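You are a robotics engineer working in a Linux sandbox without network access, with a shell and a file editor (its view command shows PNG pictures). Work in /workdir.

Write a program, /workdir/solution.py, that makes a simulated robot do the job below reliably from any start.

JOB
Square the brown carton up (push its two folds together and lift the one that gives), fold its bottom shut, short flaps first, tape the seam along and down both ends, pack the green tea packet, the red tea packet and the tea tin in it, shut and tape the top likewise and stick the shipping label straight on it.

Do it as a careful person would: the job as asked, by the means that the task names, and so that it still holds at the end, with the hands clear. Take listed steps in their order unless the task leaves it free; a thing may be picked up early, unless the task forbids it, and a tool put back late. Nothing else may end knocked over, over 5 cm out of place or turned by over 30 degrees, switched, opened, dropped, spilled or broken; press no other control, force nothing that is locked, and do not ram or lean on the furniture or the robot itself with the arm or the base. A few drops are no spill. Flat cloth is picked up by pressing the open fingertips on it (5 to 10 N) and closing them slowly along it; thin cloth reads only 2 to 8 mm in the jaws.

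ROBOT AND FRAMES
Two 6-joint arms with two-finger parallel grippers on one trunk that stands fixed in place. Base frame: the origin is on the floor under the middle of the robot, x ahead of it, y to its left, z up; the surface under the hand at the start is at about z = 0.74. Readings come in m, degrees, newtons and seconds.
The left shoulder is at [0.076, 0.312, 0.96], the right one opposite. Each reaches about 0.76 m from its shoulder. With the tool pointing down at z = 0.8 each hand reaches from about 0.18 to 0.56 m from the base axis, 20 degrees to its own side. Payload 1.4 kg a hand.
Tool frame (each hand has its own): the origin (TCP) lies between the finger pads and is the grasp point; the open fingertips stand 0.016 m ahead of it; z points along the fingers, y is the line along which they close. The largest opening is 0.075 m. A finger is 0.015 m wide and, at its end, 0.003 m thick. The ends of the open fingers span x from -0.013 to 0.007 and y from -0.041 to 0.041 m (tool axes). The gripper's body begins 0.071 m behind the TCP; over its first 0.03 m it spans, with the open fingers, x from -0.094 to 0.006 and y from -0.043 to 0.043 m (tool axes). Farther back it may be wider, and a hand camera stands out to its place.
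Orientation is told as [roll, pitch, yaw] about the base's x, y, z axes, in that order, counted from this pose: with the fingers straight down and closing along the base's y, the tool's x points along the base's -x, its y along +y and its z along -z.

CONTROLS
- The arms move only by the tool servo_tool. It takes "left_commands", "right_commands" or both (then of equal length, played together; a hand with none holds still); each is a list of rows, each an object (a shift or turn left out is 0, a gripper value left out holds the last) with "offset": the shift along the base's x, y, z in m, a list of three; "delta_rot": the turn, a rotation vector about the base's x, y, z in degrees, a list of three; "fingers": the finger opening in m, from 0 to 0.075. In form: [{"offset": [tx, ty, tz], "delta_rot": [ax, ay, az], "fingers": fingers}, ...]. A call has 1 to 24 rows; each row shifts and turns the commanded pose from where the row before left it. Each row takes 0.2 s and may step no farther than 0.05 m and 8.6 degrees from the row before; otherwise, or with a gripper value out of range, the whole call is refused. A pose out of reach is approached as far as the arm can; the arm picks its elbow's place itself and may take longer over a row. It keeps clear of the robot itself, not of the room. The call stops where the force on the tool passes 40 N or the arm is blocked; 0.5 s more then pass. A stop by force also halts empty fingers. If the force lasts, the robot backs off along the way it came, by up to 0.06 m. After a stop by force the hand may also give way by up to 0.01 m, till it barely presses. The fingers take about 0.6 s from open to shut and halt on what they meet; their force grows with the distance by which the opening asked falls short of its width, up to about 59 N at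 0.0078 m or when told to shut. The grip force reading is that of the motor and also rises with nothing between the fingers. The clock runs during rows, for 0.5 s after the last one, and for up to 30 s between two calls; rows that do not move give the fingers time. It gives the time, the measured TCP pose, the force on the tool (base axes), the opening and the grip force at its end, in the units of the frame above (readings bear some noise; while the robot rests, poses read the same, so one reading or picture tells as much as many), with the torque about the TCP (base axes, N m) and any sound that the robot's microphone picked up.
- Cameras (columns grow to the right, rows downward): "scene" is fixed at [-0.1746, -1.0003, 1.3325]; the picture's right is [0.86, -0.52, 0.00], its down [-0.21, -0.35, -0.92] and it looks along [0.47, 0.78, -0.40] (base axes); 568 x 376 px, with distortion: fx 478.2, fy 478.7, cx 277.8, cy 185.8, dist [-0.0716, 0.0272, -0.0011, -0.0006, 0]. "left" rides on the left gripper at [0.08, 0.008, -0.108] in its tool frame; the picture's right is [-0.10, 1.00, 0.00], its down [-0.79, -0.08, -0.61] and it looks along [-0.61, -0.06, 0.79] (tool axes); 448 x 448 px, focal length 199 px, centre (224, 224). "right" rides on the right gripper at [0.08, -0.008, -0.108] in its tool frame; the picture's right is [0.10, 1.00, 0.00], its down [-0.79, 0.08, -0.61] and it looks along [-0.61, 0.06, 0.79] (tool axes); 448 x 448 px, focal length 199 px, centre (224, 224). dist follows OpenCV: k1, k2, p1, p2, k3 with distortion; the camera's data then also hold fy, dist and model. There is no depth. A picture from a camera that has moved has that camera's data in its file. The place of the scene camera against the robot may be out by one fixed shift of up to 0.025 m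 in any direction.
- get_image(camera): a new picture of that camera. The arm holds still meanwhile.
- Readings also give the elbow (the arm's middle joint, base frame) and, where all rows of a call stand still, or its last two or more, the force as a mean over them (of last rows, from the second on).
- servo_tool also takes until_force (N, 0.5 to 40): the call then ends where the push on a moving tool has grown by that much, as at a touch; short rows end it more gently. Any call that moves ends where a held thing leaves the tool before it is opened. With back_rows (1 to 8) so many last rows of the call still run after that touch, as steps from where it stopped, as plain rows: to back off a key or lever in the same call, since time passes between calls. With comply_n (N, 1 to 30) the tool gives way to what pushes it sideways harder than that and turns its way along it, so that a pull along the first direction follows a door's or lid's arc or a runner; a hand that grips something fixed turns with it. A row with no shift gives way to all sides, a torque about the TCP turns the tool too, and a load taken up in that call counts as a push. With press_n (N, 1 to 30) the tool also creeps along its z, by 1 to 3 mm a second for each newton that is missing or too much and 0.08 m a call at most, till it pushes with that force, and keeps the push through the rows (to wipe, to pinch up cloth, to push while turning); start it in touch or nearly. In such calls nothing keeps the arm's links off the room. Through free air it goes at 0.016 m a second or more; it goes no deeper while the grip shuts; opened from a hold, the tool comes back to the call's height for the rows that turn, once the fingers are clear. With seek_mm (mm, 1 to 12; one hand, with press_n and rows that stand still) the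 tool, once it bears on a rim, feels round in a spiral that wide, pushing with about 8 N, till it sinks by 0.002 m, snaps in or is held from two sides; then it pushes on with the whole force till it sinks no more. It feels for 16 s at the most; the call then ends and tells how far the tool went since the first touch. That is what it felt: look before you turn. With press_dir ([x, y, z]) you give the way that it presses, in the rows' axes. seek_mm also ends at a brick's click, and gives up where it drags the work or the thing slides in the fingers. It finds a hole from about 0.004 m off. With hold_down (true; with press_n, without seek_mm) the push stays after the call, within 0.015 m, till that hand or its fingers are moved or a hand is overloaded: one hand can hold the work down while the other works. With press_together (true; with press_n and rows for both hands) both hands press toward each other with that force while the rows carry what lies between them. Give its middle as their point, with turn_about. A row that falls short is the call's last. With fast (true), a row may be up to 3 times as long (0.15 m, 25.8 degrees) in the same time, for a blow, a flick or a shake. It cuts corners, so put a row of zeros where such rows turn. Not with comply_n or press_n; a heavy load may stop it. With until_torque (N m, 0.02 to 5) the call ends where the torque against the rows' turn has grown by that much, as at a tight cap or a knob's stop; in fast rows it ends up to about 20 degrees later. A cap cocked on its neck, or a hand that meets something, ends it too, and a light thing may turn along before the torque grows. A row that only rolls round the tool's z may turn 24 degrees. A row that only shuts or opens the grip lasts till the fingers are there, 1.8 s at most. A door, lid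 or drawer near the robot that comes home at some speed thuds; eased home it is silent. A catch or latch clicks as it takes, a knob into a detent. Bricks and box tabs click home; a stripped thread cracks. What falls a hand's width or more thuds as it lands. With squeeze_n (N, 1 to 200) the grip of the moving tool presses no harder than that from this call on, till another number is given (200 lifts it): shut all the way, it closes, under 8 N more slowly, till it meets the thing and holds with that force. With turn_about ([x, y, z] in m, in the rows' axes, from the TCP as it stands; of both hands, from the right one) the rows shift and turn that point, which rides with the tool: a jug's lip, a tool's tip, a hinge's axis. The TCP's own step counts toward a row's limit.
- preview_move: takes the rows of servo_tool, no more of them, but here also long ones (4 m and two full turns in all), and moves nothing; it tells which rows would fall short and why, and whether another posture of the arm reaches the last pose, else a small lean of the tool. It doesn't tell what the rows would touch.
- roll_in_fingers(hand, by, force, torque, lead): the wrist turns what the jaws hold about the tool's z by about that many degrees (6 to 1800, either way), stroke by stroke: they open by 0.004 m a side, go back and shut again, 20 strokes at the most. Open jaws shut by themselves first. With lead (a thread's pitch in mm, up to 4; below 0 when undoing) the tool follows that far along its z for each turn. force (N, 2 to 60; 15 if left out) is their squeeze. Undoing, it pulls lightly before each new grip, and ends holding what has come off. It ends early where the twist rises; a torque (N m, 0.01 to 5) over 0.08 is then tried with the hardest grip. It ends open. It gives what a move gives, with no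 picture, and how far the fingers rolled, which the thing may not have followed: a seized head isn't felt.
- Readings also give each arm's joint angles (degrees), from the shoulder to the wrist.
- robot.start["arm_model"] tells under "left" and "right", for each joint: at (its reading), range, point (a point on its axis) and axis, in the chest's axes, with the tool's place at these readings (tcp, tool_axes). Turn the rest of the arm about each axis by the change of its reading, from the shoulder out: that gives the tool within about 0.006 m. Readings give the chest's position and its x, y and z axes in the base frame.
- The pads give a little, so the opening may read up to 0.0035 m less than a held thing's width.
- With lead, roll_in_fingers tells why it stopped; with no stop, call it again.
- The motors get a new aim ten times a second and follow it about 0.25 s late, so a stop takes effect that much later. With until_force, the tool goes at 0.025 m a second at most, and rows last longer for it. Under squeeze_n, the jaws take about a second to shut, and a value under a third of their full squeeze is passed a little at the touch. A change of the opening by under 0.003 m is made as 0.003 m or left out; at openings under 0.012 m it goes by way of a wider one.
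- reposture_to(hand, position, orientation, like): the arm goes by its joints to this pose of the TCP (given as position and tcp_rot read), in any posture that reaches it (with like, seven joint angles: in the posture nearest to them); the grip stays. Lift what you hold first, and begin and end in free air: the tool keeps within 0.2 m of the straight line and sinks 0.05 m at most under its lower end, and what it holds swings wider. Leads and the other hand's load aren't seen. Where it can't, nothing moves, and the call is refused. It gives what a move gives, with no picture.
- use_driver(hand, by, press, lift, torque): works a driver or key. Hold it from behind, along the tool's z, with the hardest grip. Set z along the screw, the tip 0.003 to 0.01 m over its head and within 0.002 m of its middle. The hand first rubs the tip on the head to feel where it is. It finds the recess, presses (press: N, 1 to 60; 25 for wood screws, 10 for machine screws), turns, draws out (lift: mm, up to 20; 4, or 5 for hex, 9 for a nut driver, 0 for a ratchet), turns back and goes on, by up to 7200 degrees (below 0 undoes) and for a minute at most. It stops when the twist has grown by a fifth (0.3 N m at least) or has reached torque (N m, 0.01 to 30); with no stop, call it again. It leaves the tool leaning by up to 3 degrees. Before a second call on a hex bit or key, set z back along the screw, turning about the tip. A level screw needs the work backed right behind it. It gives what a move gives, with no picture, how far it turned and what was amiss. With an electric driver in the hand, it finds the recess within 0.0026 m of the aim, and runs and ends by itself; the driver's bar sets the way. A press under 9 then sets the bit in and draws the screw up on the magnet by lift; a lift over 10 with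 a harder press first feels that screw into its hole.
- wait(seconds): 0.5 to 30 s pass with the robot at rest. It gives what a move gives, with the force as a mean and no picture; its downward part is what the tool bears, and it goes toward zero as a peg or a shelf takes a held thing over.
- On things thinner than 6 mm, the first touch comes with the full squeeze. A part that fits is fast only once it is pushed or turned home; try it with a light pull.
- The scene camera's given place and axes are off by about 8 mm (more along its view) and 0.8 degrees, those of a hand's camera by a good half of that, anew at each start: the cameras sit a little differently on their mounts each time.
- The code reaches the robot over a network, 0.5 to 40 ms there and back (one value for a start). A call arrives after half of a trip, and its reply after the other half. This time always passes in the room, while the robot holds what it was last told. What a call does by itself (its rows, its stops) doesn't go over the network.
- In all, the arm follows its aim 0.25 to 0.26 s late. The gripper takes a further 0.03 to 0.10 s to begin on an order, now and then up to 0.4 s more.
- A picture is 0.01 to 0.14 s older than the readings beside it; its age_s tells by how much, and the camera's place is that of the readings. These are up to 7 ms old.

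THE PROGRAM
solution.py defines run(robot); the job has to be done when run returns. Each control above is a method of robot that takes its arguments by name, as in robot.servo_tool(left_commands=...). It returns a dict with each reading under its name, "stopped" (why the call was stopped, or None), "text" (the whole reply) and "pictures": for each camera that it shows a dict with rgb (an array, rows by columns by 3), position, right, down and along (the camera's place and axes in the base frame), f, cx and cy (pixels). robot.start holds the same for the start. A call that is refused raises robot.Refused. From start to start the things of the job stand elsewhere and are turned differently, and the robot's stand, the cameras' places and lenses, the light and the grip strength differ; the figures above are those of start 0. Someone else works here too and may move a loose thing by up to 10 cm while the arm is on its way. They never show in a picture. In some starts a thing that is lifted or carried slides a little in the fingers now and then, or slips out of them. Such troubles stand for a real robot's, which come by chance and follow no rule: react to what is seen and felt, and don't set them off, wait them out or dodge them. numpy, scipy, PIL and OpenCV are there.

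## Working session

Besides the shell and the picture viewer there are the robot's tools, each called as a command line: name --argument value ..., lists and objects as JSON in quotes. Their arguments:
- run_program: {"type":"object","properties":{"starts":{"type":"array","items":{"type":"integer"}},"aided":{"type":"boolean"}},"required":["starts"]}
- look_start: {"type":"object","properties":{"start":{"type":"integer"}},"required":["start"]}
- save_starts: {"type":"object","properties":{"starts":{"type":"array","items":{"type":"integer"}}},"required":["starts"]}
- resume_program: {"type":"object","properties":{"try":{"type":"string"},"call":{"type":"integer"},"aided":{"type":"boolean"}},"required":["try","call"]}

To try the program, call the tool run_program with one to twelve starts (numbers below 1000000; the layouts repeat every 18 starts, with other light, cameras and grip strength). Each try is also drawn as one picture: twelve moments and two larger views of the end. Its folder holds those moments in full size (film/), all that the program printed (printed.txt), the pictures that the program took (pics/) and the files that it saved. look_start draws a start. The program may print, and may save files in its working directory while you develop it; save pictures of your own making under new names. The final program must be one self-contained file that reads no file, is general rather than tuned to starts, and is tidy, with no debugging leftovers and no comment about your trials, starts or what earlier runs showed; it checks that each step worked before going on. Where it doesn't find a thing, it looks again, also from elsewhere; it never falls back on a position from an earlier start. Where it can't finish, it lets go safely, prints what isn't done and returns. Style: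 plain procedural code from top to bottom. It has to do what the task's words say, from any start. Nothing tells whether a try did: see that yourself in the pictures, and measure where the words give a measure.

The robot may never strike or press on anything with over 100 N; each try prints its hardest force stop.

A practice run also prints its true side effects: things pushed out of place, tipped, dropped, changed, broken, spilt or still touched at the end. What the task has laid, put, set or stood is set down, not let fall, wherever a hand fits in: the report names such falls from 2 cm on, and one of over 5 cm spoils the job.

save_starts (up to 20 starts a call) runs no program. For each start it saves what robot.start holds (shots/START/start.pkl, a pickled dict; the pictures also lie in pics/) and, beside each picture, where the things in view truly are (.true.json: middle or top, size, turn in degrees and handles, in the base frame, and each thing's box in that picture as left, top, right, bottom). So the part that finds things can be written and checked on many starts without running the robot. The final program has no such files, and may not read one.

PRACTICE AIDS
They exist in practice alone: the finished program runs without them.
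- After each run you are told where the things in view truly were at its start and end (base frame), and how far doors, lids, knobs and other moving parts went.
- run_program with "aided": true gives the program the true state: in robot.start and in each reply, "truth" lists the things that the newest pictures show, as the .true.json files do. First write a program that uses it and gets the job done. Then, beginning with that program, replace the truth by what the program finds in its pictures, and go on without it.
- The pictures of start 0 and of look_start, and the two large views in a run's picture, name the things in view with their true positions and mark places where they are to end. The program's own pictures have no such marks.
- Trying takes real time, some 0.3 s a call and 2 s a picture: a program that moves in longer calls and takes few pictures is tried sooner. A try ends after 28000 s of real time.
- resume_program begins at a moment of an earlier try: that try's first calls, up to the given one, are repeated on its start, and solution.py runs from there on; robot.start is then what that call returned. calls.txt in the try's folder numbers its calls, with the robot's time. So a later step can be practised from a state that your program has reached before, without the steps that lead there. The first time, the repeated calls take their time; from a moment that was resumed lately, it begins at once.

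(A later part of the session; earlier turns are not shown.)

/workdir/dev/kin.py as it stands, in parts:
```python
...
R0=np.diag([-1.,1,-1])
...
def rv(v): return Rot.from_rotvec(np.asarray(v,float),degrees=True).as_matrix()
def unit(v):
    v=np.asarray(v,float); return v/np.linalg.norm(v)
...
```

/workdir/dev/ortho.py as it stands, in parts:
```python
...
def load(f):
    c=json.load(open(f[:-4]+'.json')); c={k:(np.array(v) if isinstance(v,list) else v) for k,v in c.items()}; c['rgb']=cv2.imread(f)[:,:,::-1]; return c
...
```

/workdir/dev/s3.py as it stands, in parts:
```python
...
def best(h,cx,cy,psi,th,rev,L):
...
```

run_program --starts '[0,4,7]' --aided true

```text
start 0: the program ran to its end; ended at 98 s after 72 calls; force stops 0; side effects: none; picture: runs/045_start0/film.png
truly, at the start (base frame, m): brown carton middle [0.43, -0.141, 0.742], turned -91.0 degrees; tea packet middle [0.379, 0.246, 0.768], turned -91.0 degrees; brown carton inside top [0.385, -0.141, 0.818], turned -91.0 degrees; tea packet middle [0.376, 0.084, 0.768], turned -91.0 degrees; tea tin middle [0.378, 0.165, 0.768], turned -91.0 degrees; shipping label middle [0.548, 0.162, 0.823], turned -91.0 degrees; brown carton left bottom flap middle [0.345, -0.11, 0.748], turned to 0.0 degrees (shut 90.0, open 0.0); brown carton front bottom flap middle [0.341, -0.14, 0.742], turned to 0.0 degrees (shut 90.0, open 0.0); brown carton left wall middle [0.43, -0.111, 0.748], turned to 2.0 degrees (shut 90.0, open 0.0); brown carton back bottom flap middle [0.339, -0.29, 0.751], turned to 0.0 degrees (shut 90.0, open 0.0); brown carton left top flap middle [0.515, -0.112, 0.748], turned to 0.0 degrees (shut 90.0, open 0.0); brown carton back wall middle [0.427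, -0.291, 0.751], turned to 178.0 degrees (shut 90.0, open 0.0); brown carton right bottom flap middle [0.342, -0.32, 0.744], turned to -0.0 degrees (shut 90.0, open 0.0); brown carton front top flap middle [0.519, -0.143, 0.742], turned to 0.0 degrees (shut 90.0, open 0.0); brown carton right wall middle [0.427, -0.321, 0.744], turned to 2.0 degrees (shut 90.0, open 0.0); brown carton back top flap middle [0.516, -0.292, 0.751], turned to 0.0 degrees (shut 90.0, open 0.0)
truly, at the end (base frame, m): brown carton middle [0.43, -0.141, 0.742], turned -91.0 degrees; tea packet middle [0.379, 0.246, 0.768], turned -91.0 degrees; brown carton inside top [0.385, -0.141, 0.818], turned -91.0 degrees; tea packet middle [0.376, 0.084, 0.768], turned -91.0 degrees; tea tin middle [0.378, 0.165, 0.768], turned -91.0 degrees; shipping label middle [0.548, 0.162, 0.823], turned -91.0 degrees; tea towel middle [0.479, 0.396, 0.768], its own corners [[0.487, 0.495, 0.749], [0.587, 0.453, 0.745], [0.543, 0.396, 0.775], [0.363, 0.404, 0.745]], 17% lying open; brown carton right bottom flap middle [0.342, -0.32, 0.744], turned to -0.0 degrees (shut 90.0, open 0.0); washing tub middle [0.496, 0.415, 0.77], turned -90.0 degrees; brown carton back bottom flap middle [0.339, -0.29, 0.751], turned to 0.0 degrees (shut 90.0, open 0.0); red tape gun middle [0.499, -0.506, 0.777], turned 9.0 degrees; parts board middle [0.501, -0.509, 0.744], turned -81.0 degrees; brown carton right wall middle [0.427, -0.321, 0.744], turned to 2.0 degrees (shut 90.0, open 0.0); brown carton back wall middle [0.427, -0.291, 0.751], turned to 178.0 degrees (shut 90.0, open 0.0)
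truly, parts that move: brown carton left bottom flap turns from 90 (shut) to 0 (open) degrees: 0 at the start, 0 to 0 on the way, 0 at the end; brown carton front bottom flap turns from 90 (shut) to 0 (open) degrees: 0 at the start, 0 to 0 on the way, 0 at the end; brown carton left wall turns from 90 (shut) to 0 (open) degrees: 2 at the start, 2 to 2 on the way, 2 at the end; brown carton back bottom flap turns from 90 (shut) to 0 (open) degrees: 0 at the start, 0 to 0 on the way, 0 at the end; brown carton left top flap turns from 90 (shut) to 0 (open) degrees: 0 at the start, 0 to 0 on the way, 0 at the end; brown carton back wall turns from 90 (shut) to 0 (open) degrees: 178 at the start, 178 to 178 on the way, 178 at the end; brown carton right bottom flap turns from 90 (shut) to 0 (open) degrees: -0 at the start, -0 to -0 on the way, -0 at the end; brown carton front top flap turns from 90 (shut) to 0 (open) degrees: 0 at the start, 0 to 0 on the way, 0 at the end

start 4: the program ran to its end; ended at 99 s after 72 calls; force stops 0; side effects: none; picture: runs/045_start4/film.png
truly, at the start (base frame, m): tea packet middle [0.468, 0.041, 0.768], turned -87.0 degrees; brown carton inside top [0.496, -0.276, 0.818], turned -103.0 degrees; tea packet middle [0.476, -0.121, 0.768], turned -87.0 degrees; tea tin middle [0.472, -0.04, 0.768], turned -87.0 degrees; shipping label middle [0.642, -0.032, 0.823], turned -87.0 degrees; brown carton left bottom flap middle [0.463, -0.238, 0.748], turned to 0.0 degrees (shut 90.0, open 0.0); brown carton front bottom flap middle [0.453, -0.266, 0.742], turned to 0.0 degrees (shut 90.0, open 0.0); brown carton back bottom flap middle [0.42, -0.413, 0.751], turned to 0.0 degrees (shut 90.0, open 0.0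); brown carton left wall middle [0.546, -0.257, 0.748], turned to 2.0 degrees (shut 90.0, open 0.0); brown carton right bottom flap middle [0.417, -0.443, 0.744], turned to -0.0 degrees (shut 90.0, open 0.0); brown carton back wall middle [0.506, -0.432, 0.751], turned to 178.0 degrees (shut 90.0, open 0.0); brown carton right wall middle [0.5, -0.462, 0.744], turned to 2.0 degrees (shut 90.0, open 0.0); brown carton left top flap middle [0.629, -0.275, 0.748], turned to 0.0 degrees (shut 90.0, open 0.0); tea towel middle [0.579, 0.196, 0.768], its own corners [[0.587, 0.295, 0.749], [0.687, 0.252, 0.745], [0.643, 0.196, 0.775], [0.463, 0.204, 0.745]], 17% lying open; brown carton front top flap middle [0.626, -0.305, 0.742], turned to 0.0 degrees (shut 90.0, open 0.0); parts board middle [0.572, -0.035, 0.744], turned -87.0 degrees
truly, at the end (base frame, m): tea packet middle [0.468, 0.041, 0.768], turned -87.0 degrees; brown carton inside top [0.496, -0.276, 0.818], turned -103.0 degrees; tea packet middle [0.476, -0.121, 0.768], turned -87.0 degrees; tea tin middle [0.472, -0.04, 0.768], turned -87.0 degrees; shipping label middle [0.642, -0.032, 0.823], turned -87.0 degrees; brown carton right bottom flap middle [0.417, -0.443, 0.744], turned to -0.0 degrees (shut 90.0, open 0.0); brown carton back bottom flap middle [0.42, -0.413, 0.751], turned to 0.0 degrees (shut 90.0, open 0.0); brown carton right wall middle [0.5, -0.462, 0.744], turned to 2.0 degrees (shut 90.0, open 0.0); brown carton back wall middle [0.506, -0.432, 0.751], turned to 178.0 degrees (shut 90.0, open 0.0)
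truly, parts that move: brown carton left bottom flap turns from 90 (shut) to 0 (open) degrees: 0 at the start, 0 to 0 on the way, 0 at the end; brown carton front bottom flap turns from 90 (shut) to 0 (open) degrees: 0 at the start, 0 to 0 on the way, 0 at the end; brown carton back bottom flap turns from 90 (shut) to 0 (open) degrees: 0 at the start, 0 to 0 on the way, 0 at the end; brown carton left wall turns from 90 (shut) to 0 (open) degrees: 2 at the start, 2 to 2 on the way, 2 at the end; brown carton right bottom flap turns from 90 (shut) to 0 (open) degrees: -0 at the start, -0 to -0 on the way, -0 at the end; brown carton back wall turns from 90 (shut) to 0 (open) degrees: 178 at the start, 178 to 178 on the way, 178 at the end; brown carton right wall turns from 90 (shut) to 0 (open) degrees: 2 at the start, 2 to 2 on the way, 2 at the end; brown carton left top flap turns from 90 (shut) to 0 (open) degrees: 0 at the start, 0 to 0 on the way, 0 at the end

start 7: the program ran to its end; ended at 100 s after 72 calls; force stops 0; side effects: none; picture: runs/045_start7/film.png
truly, at the start (base frame, m): brown carton middle [0.418, -0.145, 0.742], turned -108.0 degrees; tea packet middle [0.29, 0.197, 0.768], turned -90.0 degrees; brown carton inside top [0.376, -0.132, 0.818], turned -108.0 degrees; tea packet middle [0.29, 0.035, 0.768], turned -90.0 degrees; tea tin middle [0.29, 0.116, 0.768], turned -90.0 degrees; shipping label middle [0.46, 0.116, 0.823], turned -90.0 degrees; brown carton left bottom flap middle [0.347, -0.091, 0.748], turned to 0.0 degrees (shut 90.0, open 0.0); brown carton front bottom flap middle [0.334, -0.118, 0.742], turned to 0.0 degrees (shut 90.0, open 0.0); parts board middle [0.39, 0.116, 0.744], turned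 -90.0 degrees; brown carton left wall middle [0.428, -0.117, 0.748], turned to 2.0 degrees (shut 90.0, open 0.0); label feeder middle [0.486, 0.116, 0.785], turned -90.0 degrees; brown carton back bottom flap middle [0.288, -0.261, 0.751], turned to 0.0 degrees (shut 90.0, open 0.0); brown carton back wall middle [0.373, -0.288, 0.751], turned to 178.0 degrees (shut 90.0, open 0.0); brown carton left top flap middle [0.508, -0.142, 0.748], turned to 0.0 degrees (shut 90.0, open 0.0); brown carton right bottom flap middle [0.283, -0.291, 0.744], turned to -0.0 degrees (shut 90.0, open 0.0); brown carton front top flap middle [0.503, -0.172, 0.742], turned to 0.0 degrees (shut 90.0, open 0.0)
truly, at the end (base frame, m): tea packet middle [0.29, 0.197, 0.768], turned -90.0 degrees; brown carton inside top [0.376, -0.132, 0.818], turned -108.0 degrees; tea packet middle [0.29, 0.035, 0.768], turned -90.0 degrees; tea tin middle [0.29, 0.116, 0.768], turned -90.0 degrees; shipping label middle [0.46, 0.116, 0.823], turned -90.0 degrees; tea towel middle [0.379, 0.346, 0.768], its own corners [[0.387, 0.445, 0.749], [0.487, 0.402, 0.745], [0.443, 0.346, 0.775], [0.263, 0.354, 0.745]], 17% lying open; red tape gun middle [0.385, -0.547, 0.777], turned 0.0 degrees; washing tub middle [0.396, 0.365, 0.77], turned -90.0 degrees; parts board middle [0.386, -0.55, 0.744], turned -90.0 degrees; brown carton right bottom flap middle [0.283, -0.291, 0.744], turned to -0.0 degrees (shut 90.0, open 0.0); brown carton right wall middle [0.363, -0.317, 0.744], turned to 2.0 degrees (shut 90.0, open 0.0); brown carton back bottom flap middle [0.288, -0.261, 0.751], turned to 0.0 degrees (shut 90.0, open 0.0); brown carton back wall middle [0.373, -0.288, 0.751], turned to 178.0 degrees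 (shut 90.0, open 0.0); brown carton right top flap middle [0.444, -0.343, 0.744], turned to -0.0 degrees (shut 90.0, open 0.0); brown carton back top flap middle [0.457, -0.315, 0.751], turned to 0.0 degrees (shut 90.0, open 0.0)
truly, parts that move: brown carton left bottom flap turns from 90 (shut) to 0 (open) degrees: 0 at the start, 0 to 0 on the way, 0 at the end; brown carton front bottom flap turns from 90 (shut) to 0 (open) degrees: 0 at the start, 0 to 0 on the way, 0 at the end; brown carton left wall turns from 90 (shut) to 0 (open) degrees: 2 at the start, 2 to 2 on the way, 2 at the end; brown carton back bottom flap turns from 90 (shut) to 0 (open) degrees: 0 at the start, 0 to 0 on the way, 0 at the end; brown carton back wall turns from 90 (shut) to 0 (open) degrees: 178 at the start, 178 to 178 on the way, 178 at the end; brown carton left top flap turns from 90 (shut) to 0 (open) degrees: 0 at the start, 0 to 0 on the way, 0 at the end; brown carton right bottom flap turns from 90 (shut) to 0 (open) degrees: -0 at the start, -0 to -0 on the way, -0 at the end; brown carton front top flap turns from 90 (shut) to 0 (open) degrees: 0 at the start, 0 to 0 on the way, 0 at the end
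```

```bash
ls /workdir/runs | tail -4
```

```text
044_start0
045_start0
045_start4
045_start7
```

```bash
cd /workdir; for s in 0 4 7; do ls -l --time-style=full-iso runs/045_start$s/pics | sed -n '2p;$p'; ls runs/045_start$s; done; python3 - <<'E'
import pickle,numpy as np
D=pickle.load(open('runs/045_start4/cal.pkl','rb'))
d=D[0]; print({k:(v if k!='rgb' else v.shape) for k,v in d['pic'].items()}); print(d['last'].keys()); print(d['last']['text'][:1500])
E
cat dev/mont.py; cat dev/ortho.py; cat dev/dry.py
```

```text
-rw-r--r-- 1 agent agent    196 1970-01-01 00:00:00.000000000 +0000 000_left.json
-rw-r--r-- 1 agent agent 303722 1970-01-01 00:00:00.000000000 +0000 086_scene.png
cal.pkl
calls.txt
film
film.png
log.txt
notes.txt
pics
printed.txt
rec.jsonl
solution.py
-rw-r--r-- 1 agent agent    199 1970-01-01 00:00:00.000000000 +0000 000_left.json
-rw-r--r-- 1 agent agent 341125 1970-01-01 00:00:00.000000000 +0000 086_scene.png
cal.pkl
calls.txt
film
film.png
log.txt
notes.txt
pics
printed.txt
rec.jsonl
solution.py
-rw-r--r-- 1 agent agent    200 1970-01-01 00:00:00.000000000 +0000 000_left.json
-rw-r--r-- 1 agent agent 303333 1970-01-01 00:00:00.000000000 +0000 088_scene.png
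cal.pkl
calls.txt
film
film.png
log.txt
notes.txt
pics
printed.txt
rec.jsonl
solution.py
{'position': array([ 0.263 , -0.1438,  1.0877]), 'right': array([-0.1648,  0.9416, -0.2936]), 'down': array([0.5765, 0.3335, 0.7459]), 'along': array([ 0.8003, -0.0463, -0.5978]), 'f': 198.6, 'cx': 224.0, 'cy': 224.0, 'age_s': 0.037, 'rgb': (448, 448, 3)}
dict_keys(['stopped', 'text', 't', 'left_position', 'left_tcp_rot', 'left_contact_force', 'left_mean force', 'left_wrist_torque', 'left_finger_gap', 'left_gripper_force', 'left_joint angles', 'left_elbow', 'right_position', 'right_tcp_rot', 'right_contact_force', 'right_mean force', 'right_wrist_torque', 'right_finger_gap', 'right_gripper_force', 'right_joint angles', 'right_elbow', "right joints allow a turn about the tool's z of", 'chest position', 'chest axes', 'truth'])
t: 4.6
left_position: [0.2472, 0.4494, 1.0486]
left_tcp_rot: [0.8, -29.6, 29.3]
left_contact_force: [2.2, 0.2, 1.7]
left_mean force: [1.38, 0.7, 2.28]
left_wrist_torque: [0.02, 0.07, -0.03]
left_finger_gap: 0.0749
left_gripper_force: 0.0
left_joint angles: [-40.0, -22.4, 0.0, 108.8, 64.3, 85.5, -9.3]
left_elbow: [-0.002, 0.2479, 1.204]
right_position: [0.3701, -0.1499, 1.0051]
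right_tcp_rot: [-16.3, -14.7, 8.4]
right_contact_force: [-4.3, -3.2, -1.7]
right_mean force: [-3.57, -3.16, -2.45]
right_wrist_torque: [0.0, 0.0, 0.03]
right_finger_gap: 0.0749
right_gripper_force: 0.2
right_joint angles: [32.8, 18.7, 0.0, 77.3, 77.5, 110.8, 25.2]
right_elbow: [0.1479, -0.243, 1.2101]
right joints allow a turn about the tool's z of: [90.0, -150.0]
chest position: [0.0001, 0.0001, 0.9601]
chest axes: [[1.0, 0.0, 0.0], [0.0, 1.0, 0.0], [0.0, 0.0, 1.0]]
import sys,cv2,glob,numpy as np,os
# mont.py run pattern [cols] [scale] [x0 y0 x1 y1] ; pattern may be comma list of indexes
run=sorted(glob.glob(f'/workdir/runs/{sys.argv[1]}*'))[-1]
fs=[]
for pat in sys.argv[2].split(','):
    fs+=sorted(glob.glob(f'{run}/{pat}' if '/' in pat or pat.endswith('g') else f'{run}/pics/{pat}*.png'))
cols=int(sys.argv[3]) if len(sys.argv)>3 else 3
sc=float(sys.argv[4]) if len(sys.argv)>4 else 1
ims=[]
for f in fs:
    im=cv2.imread(f)
    if len(sys.argv)>5:
        x0,y0,x1,y1=map(int,sys.argv[5:9]); im=im[y0:y1,x0:x1]
    im=cv2.resize(im,None,fx=sc,fy=sc,interpolation=cv2.INTER_CUBIC if sc>1 else cv2.INTER_AREA)
    cv2.putText(im,os.path.basename(f)[:-4],(3,14),0,0.5,(0,255,255),1)
    ims.append(im)
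H=max(i.shape[0] for i in ims);W=max(i.shape[1] for i in ims)
rows=(len(ims)+cols-1)//cols
M=np.zeros((rows*H,cols*W,3),np.uint8)
for k,i in enumerate(ims): M[k//cols*H:k//cols*H+i.shape[0],k%cols*W:k%cols*W+i.shape[1]]=i
cv2.imwrite('/workdir/pics/a.png',M); print(len(ims),M.shape)
import numpy as np,cv2,json
def load(f):
    c=json.load(open(f[:-4]+'.json')); c={k:(np.array(v) if isinstance(v,list) else v) for k,v in c.items()}; c['rgb']=cv2.imread(f)[:,:,::-1]; return c
def proj(c,P):
    d=np.asarray(P,float)-c['position']; z=d@c['along']; x=d@c['right']/z; y=d@c['down']/z
    if 'dist' in c:
        k1,k2,p1,p2,k3=c['dist']; r=x*x+y*y; s=1+k1*r+k2*r*r
        x,y=x*s+2*p1*x*y+p2*(r+2*x*x),y*s+p1*(r+2*y*y)+2*p2*x*y
    return np.stack([c['f']*x+c['cx'],c.get('fy',c['f'])*y+c['cy']],-1)
def ortho(c,o,u,v,w,h,res):
    a,b=np.meshgrid((np.arange(int(w/res))+.5)*res-w/2,h/2-(np.arange(int(h/res))+.5)*res)
    px=proj(c,np.array(o)+a[...,None]*u+b[...,None]*v).astype(np.float32)-0.5
    return cv2.remap(np.ascontiguousarray(c['rgb'][:,:,::-1]),px[...,0],px[...,1],cv2.INTER_CUBIC)
# dry.py run call cx cy cz psi : ideal robot, checks the ranges only
import sys,glob,json,os,runpy; sys.path.insert(0,'/workdir/dev')
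import lib,job
from lib import *
run=sorted(glob.glob(f'/workdir/runs/{sys.argv[1]}*'))[-1]
t=float([l.split()[1] for l in open(run+'/calls.txt') if l.split()[0]==sys.argv[2]][0])
recs=[json.loads(l) for l in open(run+'/rec.jsonl')]; rec=[r for r in recs if r['t']<=t+0.06][-1]
c=np.array(list(map(float,sys.argv[3:6]))); a=rv([0,0,float(sys.argv[6])])@X
class R:
    def __init__(s): s.P={h:[np.array(v[0]),np.array(v[1])] for h,v in rec['cmd'].items()}; s.t=0; s.low={}; s.start=s.rep()
    def rep(s):
        r=dict(t=s.t,stopped=None,text='heard: rip' if 0 else '',pictures=dict(scene=None,left=None,right=None))
        for h,(p,Rm) in s.P.items():
            r.update({h+'_position':p.round(4).tolist(),h+'_tcp_rot':rpy_of(Rm).tolist(),h+'_contact_force':[0,0,0],h+'_wrist_torque':[0,0,0],h+'_joint angles':[0]*7,h+'_finger_gap':0,h+'_gripper_force':0})
        return r
    def servo_tool(s,**k):
        for h in s.P:
            m=99
            for row in k.get(h+'_commands',[]):
                s.P[h][0]=s.P[h][0]+row['offset']; s.P[h][1]=rv(row['delta_rot'])@s.P[h][1]; m=min(m,margin(h,*s.P[h]))
            if m<8: print('call',G.n+1,h,'margin',round(m),s.P[h][0].round(3),ik(h,*s.P[h]))
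        s.t+=0.5+0.2*max(len(k.get(h+'_commands',[])) for h in s.P); return s.rep()
    def get_image(s,camera): return s.rep()
    def wait(s,seconds): s.t+=seconds; return s.rep()
lib.true_box=job.true_box=lambda:(c,np.column_stack([a,np.cross(-Z,a),-Z]),90)
os.chdir('/tmp'); r=R(); runpy.run_path('/workdir/solution.py')['run'](r); print('ok',G.n,'calls',round(r.t),'s')
```

```bash
cd /workdir; python3 - <<'E'
import pickle,numpy as np,cv2
D=pickle.load(open('runs/045_start4/cal.pkl','rb'))
ims=[d['pic']['rgb'] for d in D[:28]][::2][:12]
M=np.vstack([np.hstack(ims[i:i+4]) for i in range(0,12,4)])
cv2.imwrite('pics/a.png',M[:,:,::-1])
E
```

```text
(no output)
```

View /workdir/pics/a.png

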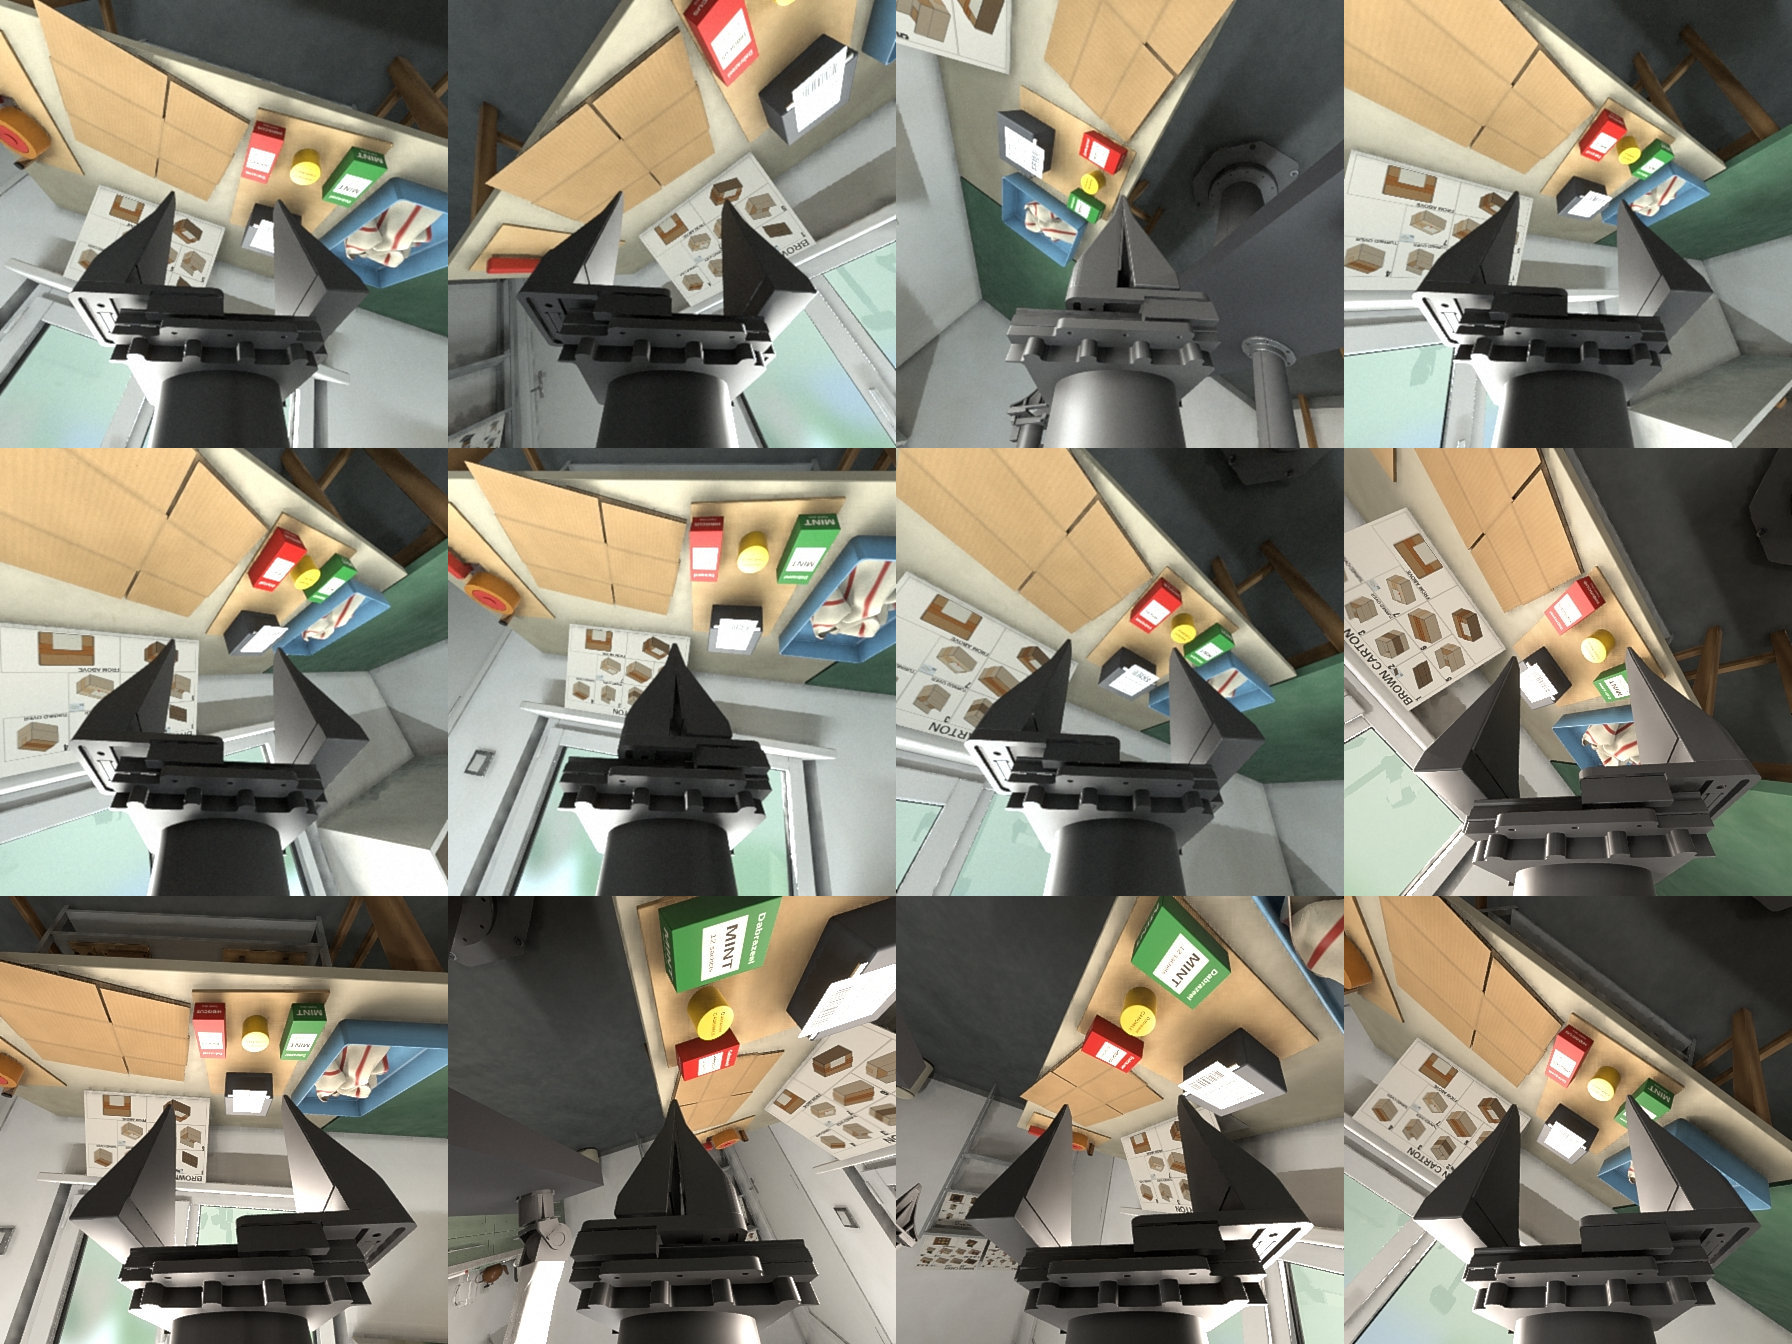

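```bash
cd /workdir; python3 - <<'E'
import pickle,numpy as np,json
D=pickle.load(open('runs/045_start4/cal.pkl','rb'))
for t in D[0]['last']['truth'][:30]: print(json.dumps(t)[:330])
S=pickle.load(open('shots/4/start.pkl','rb'))
print(S.keys()); print(S['arm_model']['right'])
print(S['text'][:100])
for k,p in S['pictures'].items(): print(k,{a:b for a,b in p.items() if a!='rgb'})
E
ls runs/045_start4/pics | head; cat runs/045_start4/pics/000_left.json
```

```text
{"name": "tea packet", "centre": [0.468, 0.041, 0.768], "size": [0.052, 0.095, 0.04], "yaw": -87.0, "tilt": 0, "foot_top_z": [0.748, 0.788]}
{"name": "brown carton inside", "top": [0.496, -0.276, 0.818], "size": [0.198, 0.138], "yaw": -103.0}
{"name": "tea packet", "centre": [0.476, -0.121, 0.768], "size": [0.052, 0.095, 0.04], "yaw": -87.0, "tilt": 0, "foot_top_z": [0.748, 0.788]}
{"name": "tea tin", "centre": [0.472, -0.04, 0.768], "size": [0.05, 0.05, 0.041], "yaw": -87.0, "tilt": 0, "foot_top_z": [0.748, 0.789]}
{"name": "shipping label", "centre": [0.642, -0.032, 0.823], "size": [0.076, 0.114, 0.0], "yaw": -87.0, "tilt": 0, "foot_top_z": [0.822, 0.824]}
{"name": "brown carton left bottom flap", "centre": [0.463, -0.238, 0.748], "handles": [[0.429, -0.255, 0.749]], "moves": "turns", "axis": [-0.22, -0.97, 0.03], "pivot": [0.5, -0.246, 0.748], "now": 0.0, "shut_open": [90.0, 0.0]}
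{"name": "brown carton front bottom flap", "centre": [0.453, -0.266, 0.742], "handles": [[0.431, -0.227, 0.742]], "moves": "turns", "axis": [0.22, 0.98, 0.0], "pivot": [0.49, -0.275, 0.742], "now": 0.0, "shut_open": [90.0, 0.0]}
{"name": "brown carton left wall", "centre": [0.546, -0.257, 0.748], "moves": "turns", "axis": [-0.98, 0.22, 0.0], "pivot": [0.529, -0.33, 0.749], "now": 2.0, "shut_open": [90.0, 0.0]}
{"name": "parts board", "centre": [0.572, -0.035, 0.744], "size": [0.22, 0.33, 0.008], "yaw": -87.0, "tilt": 0, "foot_top_z": [0.74, 0.748]}
{"name": "brown carton back bottom flap", "centre": [0.42, -0.413, 0.751], "handles": [[0.383, -0.439, 0.751]], "moves": "turns", "axis": [-0.22, -0.98, 0.0], "pivot": [0.457, -0.421, 0.751], "now": 0.0, "shut_open": [90.0, 0.0]}
{"name": "brown carton left top flap", "centre": [0.629, -0.275, 0.748], "handles": [[0.658, -0.282, 0.748]], "moves": "turns", "axis": [0.22, 0.97, -0.03], "pivot": [0.592, -0.267, 0.748], "now": 0.0, "shut_open": [90.0, 0.0]}
{"name": "label feeder", "centre": [0.668, -0.031, 0.785], "size": [0.12, 0.118, 0.075], "yaw": -87.0, "tilt": 0, "foot_top_z": [0.748, 0.823]}
{"name": "brown carton right bottom flap", "centre": [0.417, -0.443, 0.744], "handles": [[0.393, -0.413, 0.744]], "moves": "turns", "axis": [0.22, 0.97, -0.03], "pivot": [0.454, -0.451, 0.744], "now": -0.0, "shut_open": [90.0, 0.0]}
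{"name": "brown carton front top flap", "centre": [0.626, -0.305, 0.742], "handles": [[0.655, -0.312, 0.742]], "moves": "turns", "axis": [-0.22, -0.98, 0.0], "pivot": [0.589, -0.297, 0.742], "now": 0.0, "shut_open": [90.0, 0.0]}
{"name": "brown carton back wall", "centre": [0.506, -0.432, 0.751], "moves": "turns", "axis": [-0.98, 0.22, 0.0], "pivot": [0.483, -0.535, 0.749], "now": 178.0, "shut_open": [90.0, 0.0]}
{"name": "brown carton right wall", "centre": [0.5, -0.462, 0.744], "moves": "turns", "axis": [-0.98, 0.22, 0.0], "pivot": [0.516, -0.388, 0.743], "now": 2.0, "shut_open": [90.0, 0.0]}
dict_keys(['stopped', 'text', 't', 'left_position', 'left_tcp_rot', 'left_contact_force', 'left_wrist_torque', 'left_finger_gap', 'left_gripper_force', 'left_joint angles', 'left_elbow', 'right_position', 'right_tcp_rot', 'right_contact_force', 'right_wrist_torque', 'right_finger_gap', 'right_gripper_force', 'right_joint angles', 'right_elbow', 'chest position', 'chest axes', 'pictures', 'arm_model'])
{'at': [11.37, 6.81, 0.0, 95.48, 77.36, 89.69, 10.98], 'range': [[-148.0, 173.0], [-88.0, 118.0], [0.0, 0.0], [2.0, 175.0], [-88.0, 88.0], [2.0, 178.0], [-118.0, 118.0]], 'point': [[0.06, -0.3, -0.0409], [0.0796, -0.296, 0.0], [0.0796, -0.296, 0.0], [0.1103, -0.2899, 0.2621], [0.3575, -0.2402, 0.2686], [0.3967, -0.2323, 0.1948], [0.3581, -0.2399, 0.1593]], 'axis': [[0.0, 0.0, 1.0], [-0.1971, 0.9804, 0.0], [0.0, 0.0, 0.0], [-0.1971, 0.9804, 0.0], [-0.1971, 0.9804, 0.0], [-0.9804, -0.1971, -0.006], [0.0048, 0.0064, -1.0]], 'slides': [False, False, False, False, False, False, False], 'tcp': [0.3148, -0.2393, 0.0281], 'tool_axes': [[-1.0, -0.0067, -0.0049], [-0.0068, 1.0, 0.0064], [0.0048, 0.0064, -1.0]]}
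t: 0.0
left_position: [0.2944, 0.4025, 0.9622]
left_tcp_rot: [0.4, 0.8, 0.7]
left_contact_force: [-0
scene {'position': array([ 0.3539, -0.8983,  1.3789]), 'right': array([ 0.9592, -0.2826,  0.    ]), 'down': array([-0.1704, -0.5784, -0.7977]), 'along': array([ 0.2254,  0.7652, -0.603 ]), 'f': 394.3, 'cx': 277.8, 'cy': 185.8, 'fy': 394.7, 'dist': array([-0.0716,  0.0272, -0.0011, -0.0006,  0.    ]), 'model': 'radial', 'age_s': 0.053}
right {'position': array([ 0.2335, -0.2495,  1.096 ]), 'right': array([-0.1052,  0.9944,  0.0065]), 'down': array([0.7848, 0.0791, 0.6147]), 'along': array([ 0.6108,  0.0697, -0.7887]), 'f': 198.6, 'cx': 224.0, 'cy': 224.0, 'age_s': 0.051}
left {'position': array([0.2164, 0.4088, 1.0699]), 'right': array([0.0848, 0.9964, 0.0054]), 'down': array([ 0.7972, -0.0712,  0.5995]), 'along': array([ 0.5977, -0.0466, -0.8004]), 'f': 198.6, 'cx': 224.0, 'cy': 224.0, 'age_s': 0.051}
000_left.json
000_left.png
000_right.json
000_right.png
000_scene.json
000_scene.png
004_right.json
004_right.png
007_right.json
007_right.png
{"position": [0.2164, 0.4088, 1.0699], "right": [0.0848, 0.9964, 0.0054], "down": [0.7972, -0.0712, 0.5995], "along": [0.5977, -0.0466, -0.8004], "f": 198.6, "cx": 224.0, "cy": 224.0, "age_s": 0.051}
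```

```bash
cd /workdir; cat > dev/vis.py <<'E'
from kin import *
import cv2,pickle,json
np.set_printoptions(precision=4,suppress=True,linewidth=200)
X,Y,Z=np.eye(3)
def view(pic):
    v=dict(pic); v['p']=np.array(pic['position'],float)
    v['R']=Rot.from_matrix(np.column_stack([pic['right'],pic['down'],pic['along']])).as_matrix()
    lg=np.log(cv2.GaussianBlur(pic['rgb'].astype(np.float32),(0,0),0.7)+12)
    m=lg.mean(2,keepdims=True); v['feat']=(0.7*m+2.0*(lg-m)).astype(np.float32)
    return v
def project(v,P,p=None,R=None):
    d=(P-(v['p'] if p is None else p))@(v['R'] if R is None else R); z=np.maximum(d[...,2],0.02); x=d[...,0]/z; y=d[...,1]/z
    if 'dist' in v:
        k1,k2,p1,p2,k3=v['dist']; r=np.minimum(x*x+y*y,2); s=1+k1*r+k2*r*r
        x,y=x*s+2*p1*x*y+p2*(r+2*x*x),y*s+p1*(r+2*y*y)+2*p2*x*y
    return np.stack([v['f']*x+v['cx']-0.5,v.get('fy',v['f'])*y+v['cy']-0.5],-1)
def sample(im,px):
    px=px.astype(np.float32); return cv2.remap(im,px[...,0],px[...,1],cv2.INTER_LINEAR,borderMode=cv2.BORDER_REPLICATE)
def edges(boxes,step=0.008):
    """box index, local point, local direction"""
    I,L,D=[],[],[]
    for i,(c,R,h) in enumerate(boxes):
        for k in range(3):
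            n=int(2*h[k]/step)
            for s in (-1,1):
                for t in (-1,1):
                    for u in (np.arange(n)+0.5)/max(n,1)*2-1:
                        I.append(i); L.append(np.roll([u,s,t],k)); D.append(np.eye(3)[k])
    return np.array(I),np.array(L),np.array(D)
def place(boxes,E):
    C,R,H=(np.array(x)[E[0]] for x in zip(*boxes))
    return C+np.einsum('nij,nj->ni',R,E[1]*H),np.einsum('nij,nj->ni',R,E[2])
def hidden(eye,P,boxes,eps=0.0004):
    out=np.zeros(len(P),bool)
    for c,R,h in boxes:
        o=(eye-c)@R; d=(P-eye)@R+1e-12; h=np.maximum(np.array(h)-eps,1e-5)
        a,b=(-h-o)/d,(h-o)/d; lo=np.minimum(a,b).max(1); hi=np.maximum(a,b).min(1)
        out|=(lo<hi)&(lo<1)&(hi>0)
    return out
def free(v,px):
    H,W=v['rgb'].shape[:2]; ok=(px[:,0]>4)&(px[:,0]<W-5)&(px[:,1]>4)&(px[:,1]<H-5)
    if 'dist' not in v: ok&=(px[:,1]<185)|((np.abs(px[:,0]-224)>110+0.9*(px[:,1]-185))&(px[:,1]<290))
    return ok
def seen(v,boxes,E):
    P,D=place(boxes,E); px=project(v,P); t=project(v,P+0.002*D)-px
    n=np.stack([-t[:,1],t[:,0]],1)/(np.linalg.norm(t,axis=1,keepdims=True)+1e-9)
    ok=free(v,px)&((P-v['p'])@v['R'][:,2]>0.05)&~hidden(v['p'],P,boxes)
    return ok,P,px,n
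def profile(v,px,n,r):
    s=np.arange(-r-1,r+1.1,0.5); t=np.stack([n[:,1],-n[:,0]],1)
    f=sum(sample(v['feat'],px[:,None]+s[None,:,None]*n[:,None]+k*t[:,None]) for k in (-1.5,0,1.5))/3
    return s[2:-2],np.linalg.norm(f[:,4:]-f[:,:-4],axis=2)
def match(v,px,n,r):
    s,g=profile(v,px,n,r+1)
    peak=(g[:,1:-1]>=g[:,:-2])&(g[:,1:-1]>g[:,2:])
    sc=peak*np.minimum(g[:,1:-1],0.25)*np.exp(-0.5*(s[1:-1]/(0.6*r))**2)
    k=sc.argmax(1)+1; i=np.arange(len(k)); a,b,c=g[i,k-1],g[i,k],g[i,k+1]
    return s[k]+0.25*np.clip((c-a)/(2*b-a-c+1e-9),-1,1),np.clip((b-0.04)/0.08,0,1)*(sc.max(1)>0)
def fitcam(v,boxes):
    E=edges(boxes); ok,P,px,n=seen(v,boxes,E); P,px,n=P[ok],px[ok],n[ok]
    s,g=profile(v,px,n,40); g=cv2.GaussianBlur(np.minimum(g,0.25),(0,0),sigmaX=3,sigmaY=0.01)
    rng=np.random.default_rng(0); R0_=v['R']; best=np.zeros(6)
    J=np.stack([((project(v,P,v['p']+d[:3],rv(d[3:])@v['R'])-px)*n).sum(1)/1e-4 for d in np.eye(6)*1e-4],1)
    for sd,N in ((1,6000),(0.4,2000),(0.15,1000)):
        W=best+rng.normal(size=(N,6))*np.array([.005,.005,.005,2.5,2.5,2.5])*sd
        k=np.clip(np.round((W@J.T+40)*2).astype(int),0,g.shape[1]-1); best=W[g[np.arange(len(P)),k].mean(1).argmax()]
    v['p']=v['p']+best[:3]; v['R']=rv(best[3:])@v['R']
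    for r in (6,5,4,3,3,2,2,2):
        ok,P,px,n=seen(v,boxes,E); P,px,n=P[ok],px[ok],n[ok]
        d,w=match(v,px,n,r); w=w/(1+(d/(0.35*r))**2)
        J=np.stack([((project(v,P,v['p']+e[:3],rv(e[3:])@v['R'])-px)*n).sum(1)/1e-4 for e in np.eye(6)*1e-4],1)
        A=J.T@(w[:,None]*J); x=np.linalg.solve(A+np.diag(1/np.array([.02,.02,.02,5,5,5])**2),J.T@(w*d))
        v['p']=v['p']+x[:3]; v['R']=rv(x[3:])@v['R']
    return len(P),w.mean(),np.sqrt((w*d*d).sum()/w.sum()),A
def draw(v,boxes,k=2):
    im=cv2.resize(np.ascontiguousarray(v['rgb'][:,:,::-1]),None,fx=k,fy=k,interpolation=cv2.INTER_CUBIC)
    ok,P,px,n=seen(v,boxes,edges(boxes))
    for u in px[ok]: cv2.circle(im,tuple(int(round(a)) for a in (u+0.5)*k-0.5),1,(255,0,0),-1)
    return im
def truth_boxes(T):
    B=[]
    for t in T:
        if t['name'] in ('tea packet','parts board','label feeder'):
            B.append((np.array(t['centre']),rv([0,0,t['yaw']]),np.array(t['size'])/2))
    return B
def flat_boxes(T):
    t=[t for t in T if t['name']=='brown carton back wall'][0]; l=[t for t in T if t['name']=='brown carton left wall'][0]
    cb,cl=np.array(t['centre']),np.array(l['centre']); a=cl-cb; a[2]=0; a=unit(a); R=np.column_stack([a,np.cross(Z,a),Z]); f=R[:,1]
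    Rl=rv(2*f)@R
    B=[(cb,R,[.105,.0505,.0017]),(cl,Rl,[.075,.047,.0017])]
    for s in (-1,1): B+=[(cb+s*0.088*f,R,[.103,.0375,.0017]),(cl+s*0.0845*f,Rl,[.071,.0375,.0017])]
    return B
E
cat > /tmp/t1.py <<'E'
import sys; sys.path.insert(0,'/workdir/dev')
from vis import *
for st in (0,4,7):
    D=pickle.load(open(f'runs/045_start{st}/cal.pkl','rb'))
    T={}
    for d in D:
        for t in d['last'].get('truth',[]): T[t['name']+str(t.get('centre'))]=t
    T=list(T.values()); B=truth_boxes(T)+flat_boxes(T); ims=[]; out=[]
    for d in D:
        v=view(d['pic']); p0,R0_=v['p'],v['R']; q=fitcam(v,B)
        w=Rot.from_matrix(v['R']@R0_.T).as_rotvec(degrees=True)
        if st==4: print(d['h'],q[0],round(q[1],2),round(q[2],2),((v['p']-p0)*1000).round(1),w.round(2))
        ims.append(draw(v,B)); out.append(dict(h=d['h'],p0=p0,R0=R0_,p=v['p'],R=v['R'],q=q,last=d['last'],cmd=d.get('cmd')))
    pickle.dump(out,open(f'/tmp/true{st}.pkl','wb'))
    if st==4: cv2.imwrite('pics/a.png',np.vstack([np.hstack([ims[i][:500] for i in r]) for r in ((0,10),(16,21))]))
E
time python3 /tmp/t1.py
```

```text
right 611 0.54 0.49 [-5.7  3.9  1.6] [ 1.73 -2.42  0.82]
right 728 0.52 0.53 [ -3.9 -10.1   6.2] [-0.6  -2.84  0.49]
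right 578 0.5 0.53 [-8.7 -5.1  4.7] [ 0.56 -3.73  1.09]
right 399 0.5 0.5 [-6.3 -3.7  2.8] [ 2.22 -3.41  0.21]
right 502 0.54 0.5 [-8.3  2.3  3.8] [ 1.67 -3.19  0.5 ]
right 427 0.55 0.47 [-3.3  7.4 -0.4] [ 0.82 -2.82  0.63]
right 616 0.55 0.49 [ 1.8 -5.3  4. ] [ 0.15 -3.16  0.85]
right 686 0.54 0.51 [-7.9  2.2  4.8] [ 1.5  -1.98  1.38]
right 620 0.54 0.48 [-0.2 -8.9  1.6] [-0.18 -3.36  0.25]
right 381 0.54 0.53 [-8.7 -3.2  3.4] [ 0.83 -3.83  0.57]
right 736 0.56 0.48 [-7.2  2.2  5. ] [ 2.1  -2.26  0.91]
right 514 0.57 0.48 [-2.4  6.7  1.8] [ 0.56 -2.88  0.49]
right 549 0.53 0.49 [1.1 5.9 2.6] [ 0.6  -2.64  0.75]
right 356 0.46 0.58 [-7.6 -2.1  9.4] [ 1.5  -2.87  1.06]
left 435 0.54 0.51 [ 12.7  -2.7 -10.3] [0.44 1.91 2.03]
left 540 0.56 0.43 [ 7.1 -7.  -0.1] [-0.25  2.73  2.49]
left 647 0.61 0.44 [ 7.4 -7.1 -5.5] [0.04 1.42 2.34]
left 341 0.66 0.46 [ -3.   -2.3 -10.2] [-0.33  1.8   2.  ]
left 324 0.58 0.49 [-6.5  0.2 -9.3] [-0.12  2.84  2.2 ]
left 221 0.73 0.38 [-3.1  0.4 -5.4] [-0.77  2.14  2.32]
left 414 0.68 0.43 [-3.7 -4.2 -3.7] [-0.26  2.31  2.56]
left 575 0.6 0.45 [-0.9 -4.6 -8.1] [0.68 1.84 1.01]
left 532 0.55 0.48 [ 8.7 -5.8 -3.2] [0.84 1.89 2.3 ]
left 487 0.57 0.46 [ -0.8   5.1 -13.8] [0.18 3.08 1.86]
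left 613 0.5 0.48 [-6.1 -1.4 -0.2] [-1.17  2.57  2.07]
left 474 0.55 0.48 [-7.  -3.2 -7.6] [-0.77  3.02  1.36]
left 564 0.63 0.42 [ 1.2 -5.  -6.4] [-0.48  1.21  2.52]
left 650 0.57 0.49 [ 8.5 -4.5 -5.5] [0.1  1.5  2.38]
scene 927 0.51 0.52 [-6.1 -8.4  1.5] [-0.12  0.51 -0.24]
real	0m8.866s
user	0m17.064s
sys	0m0.287s
```

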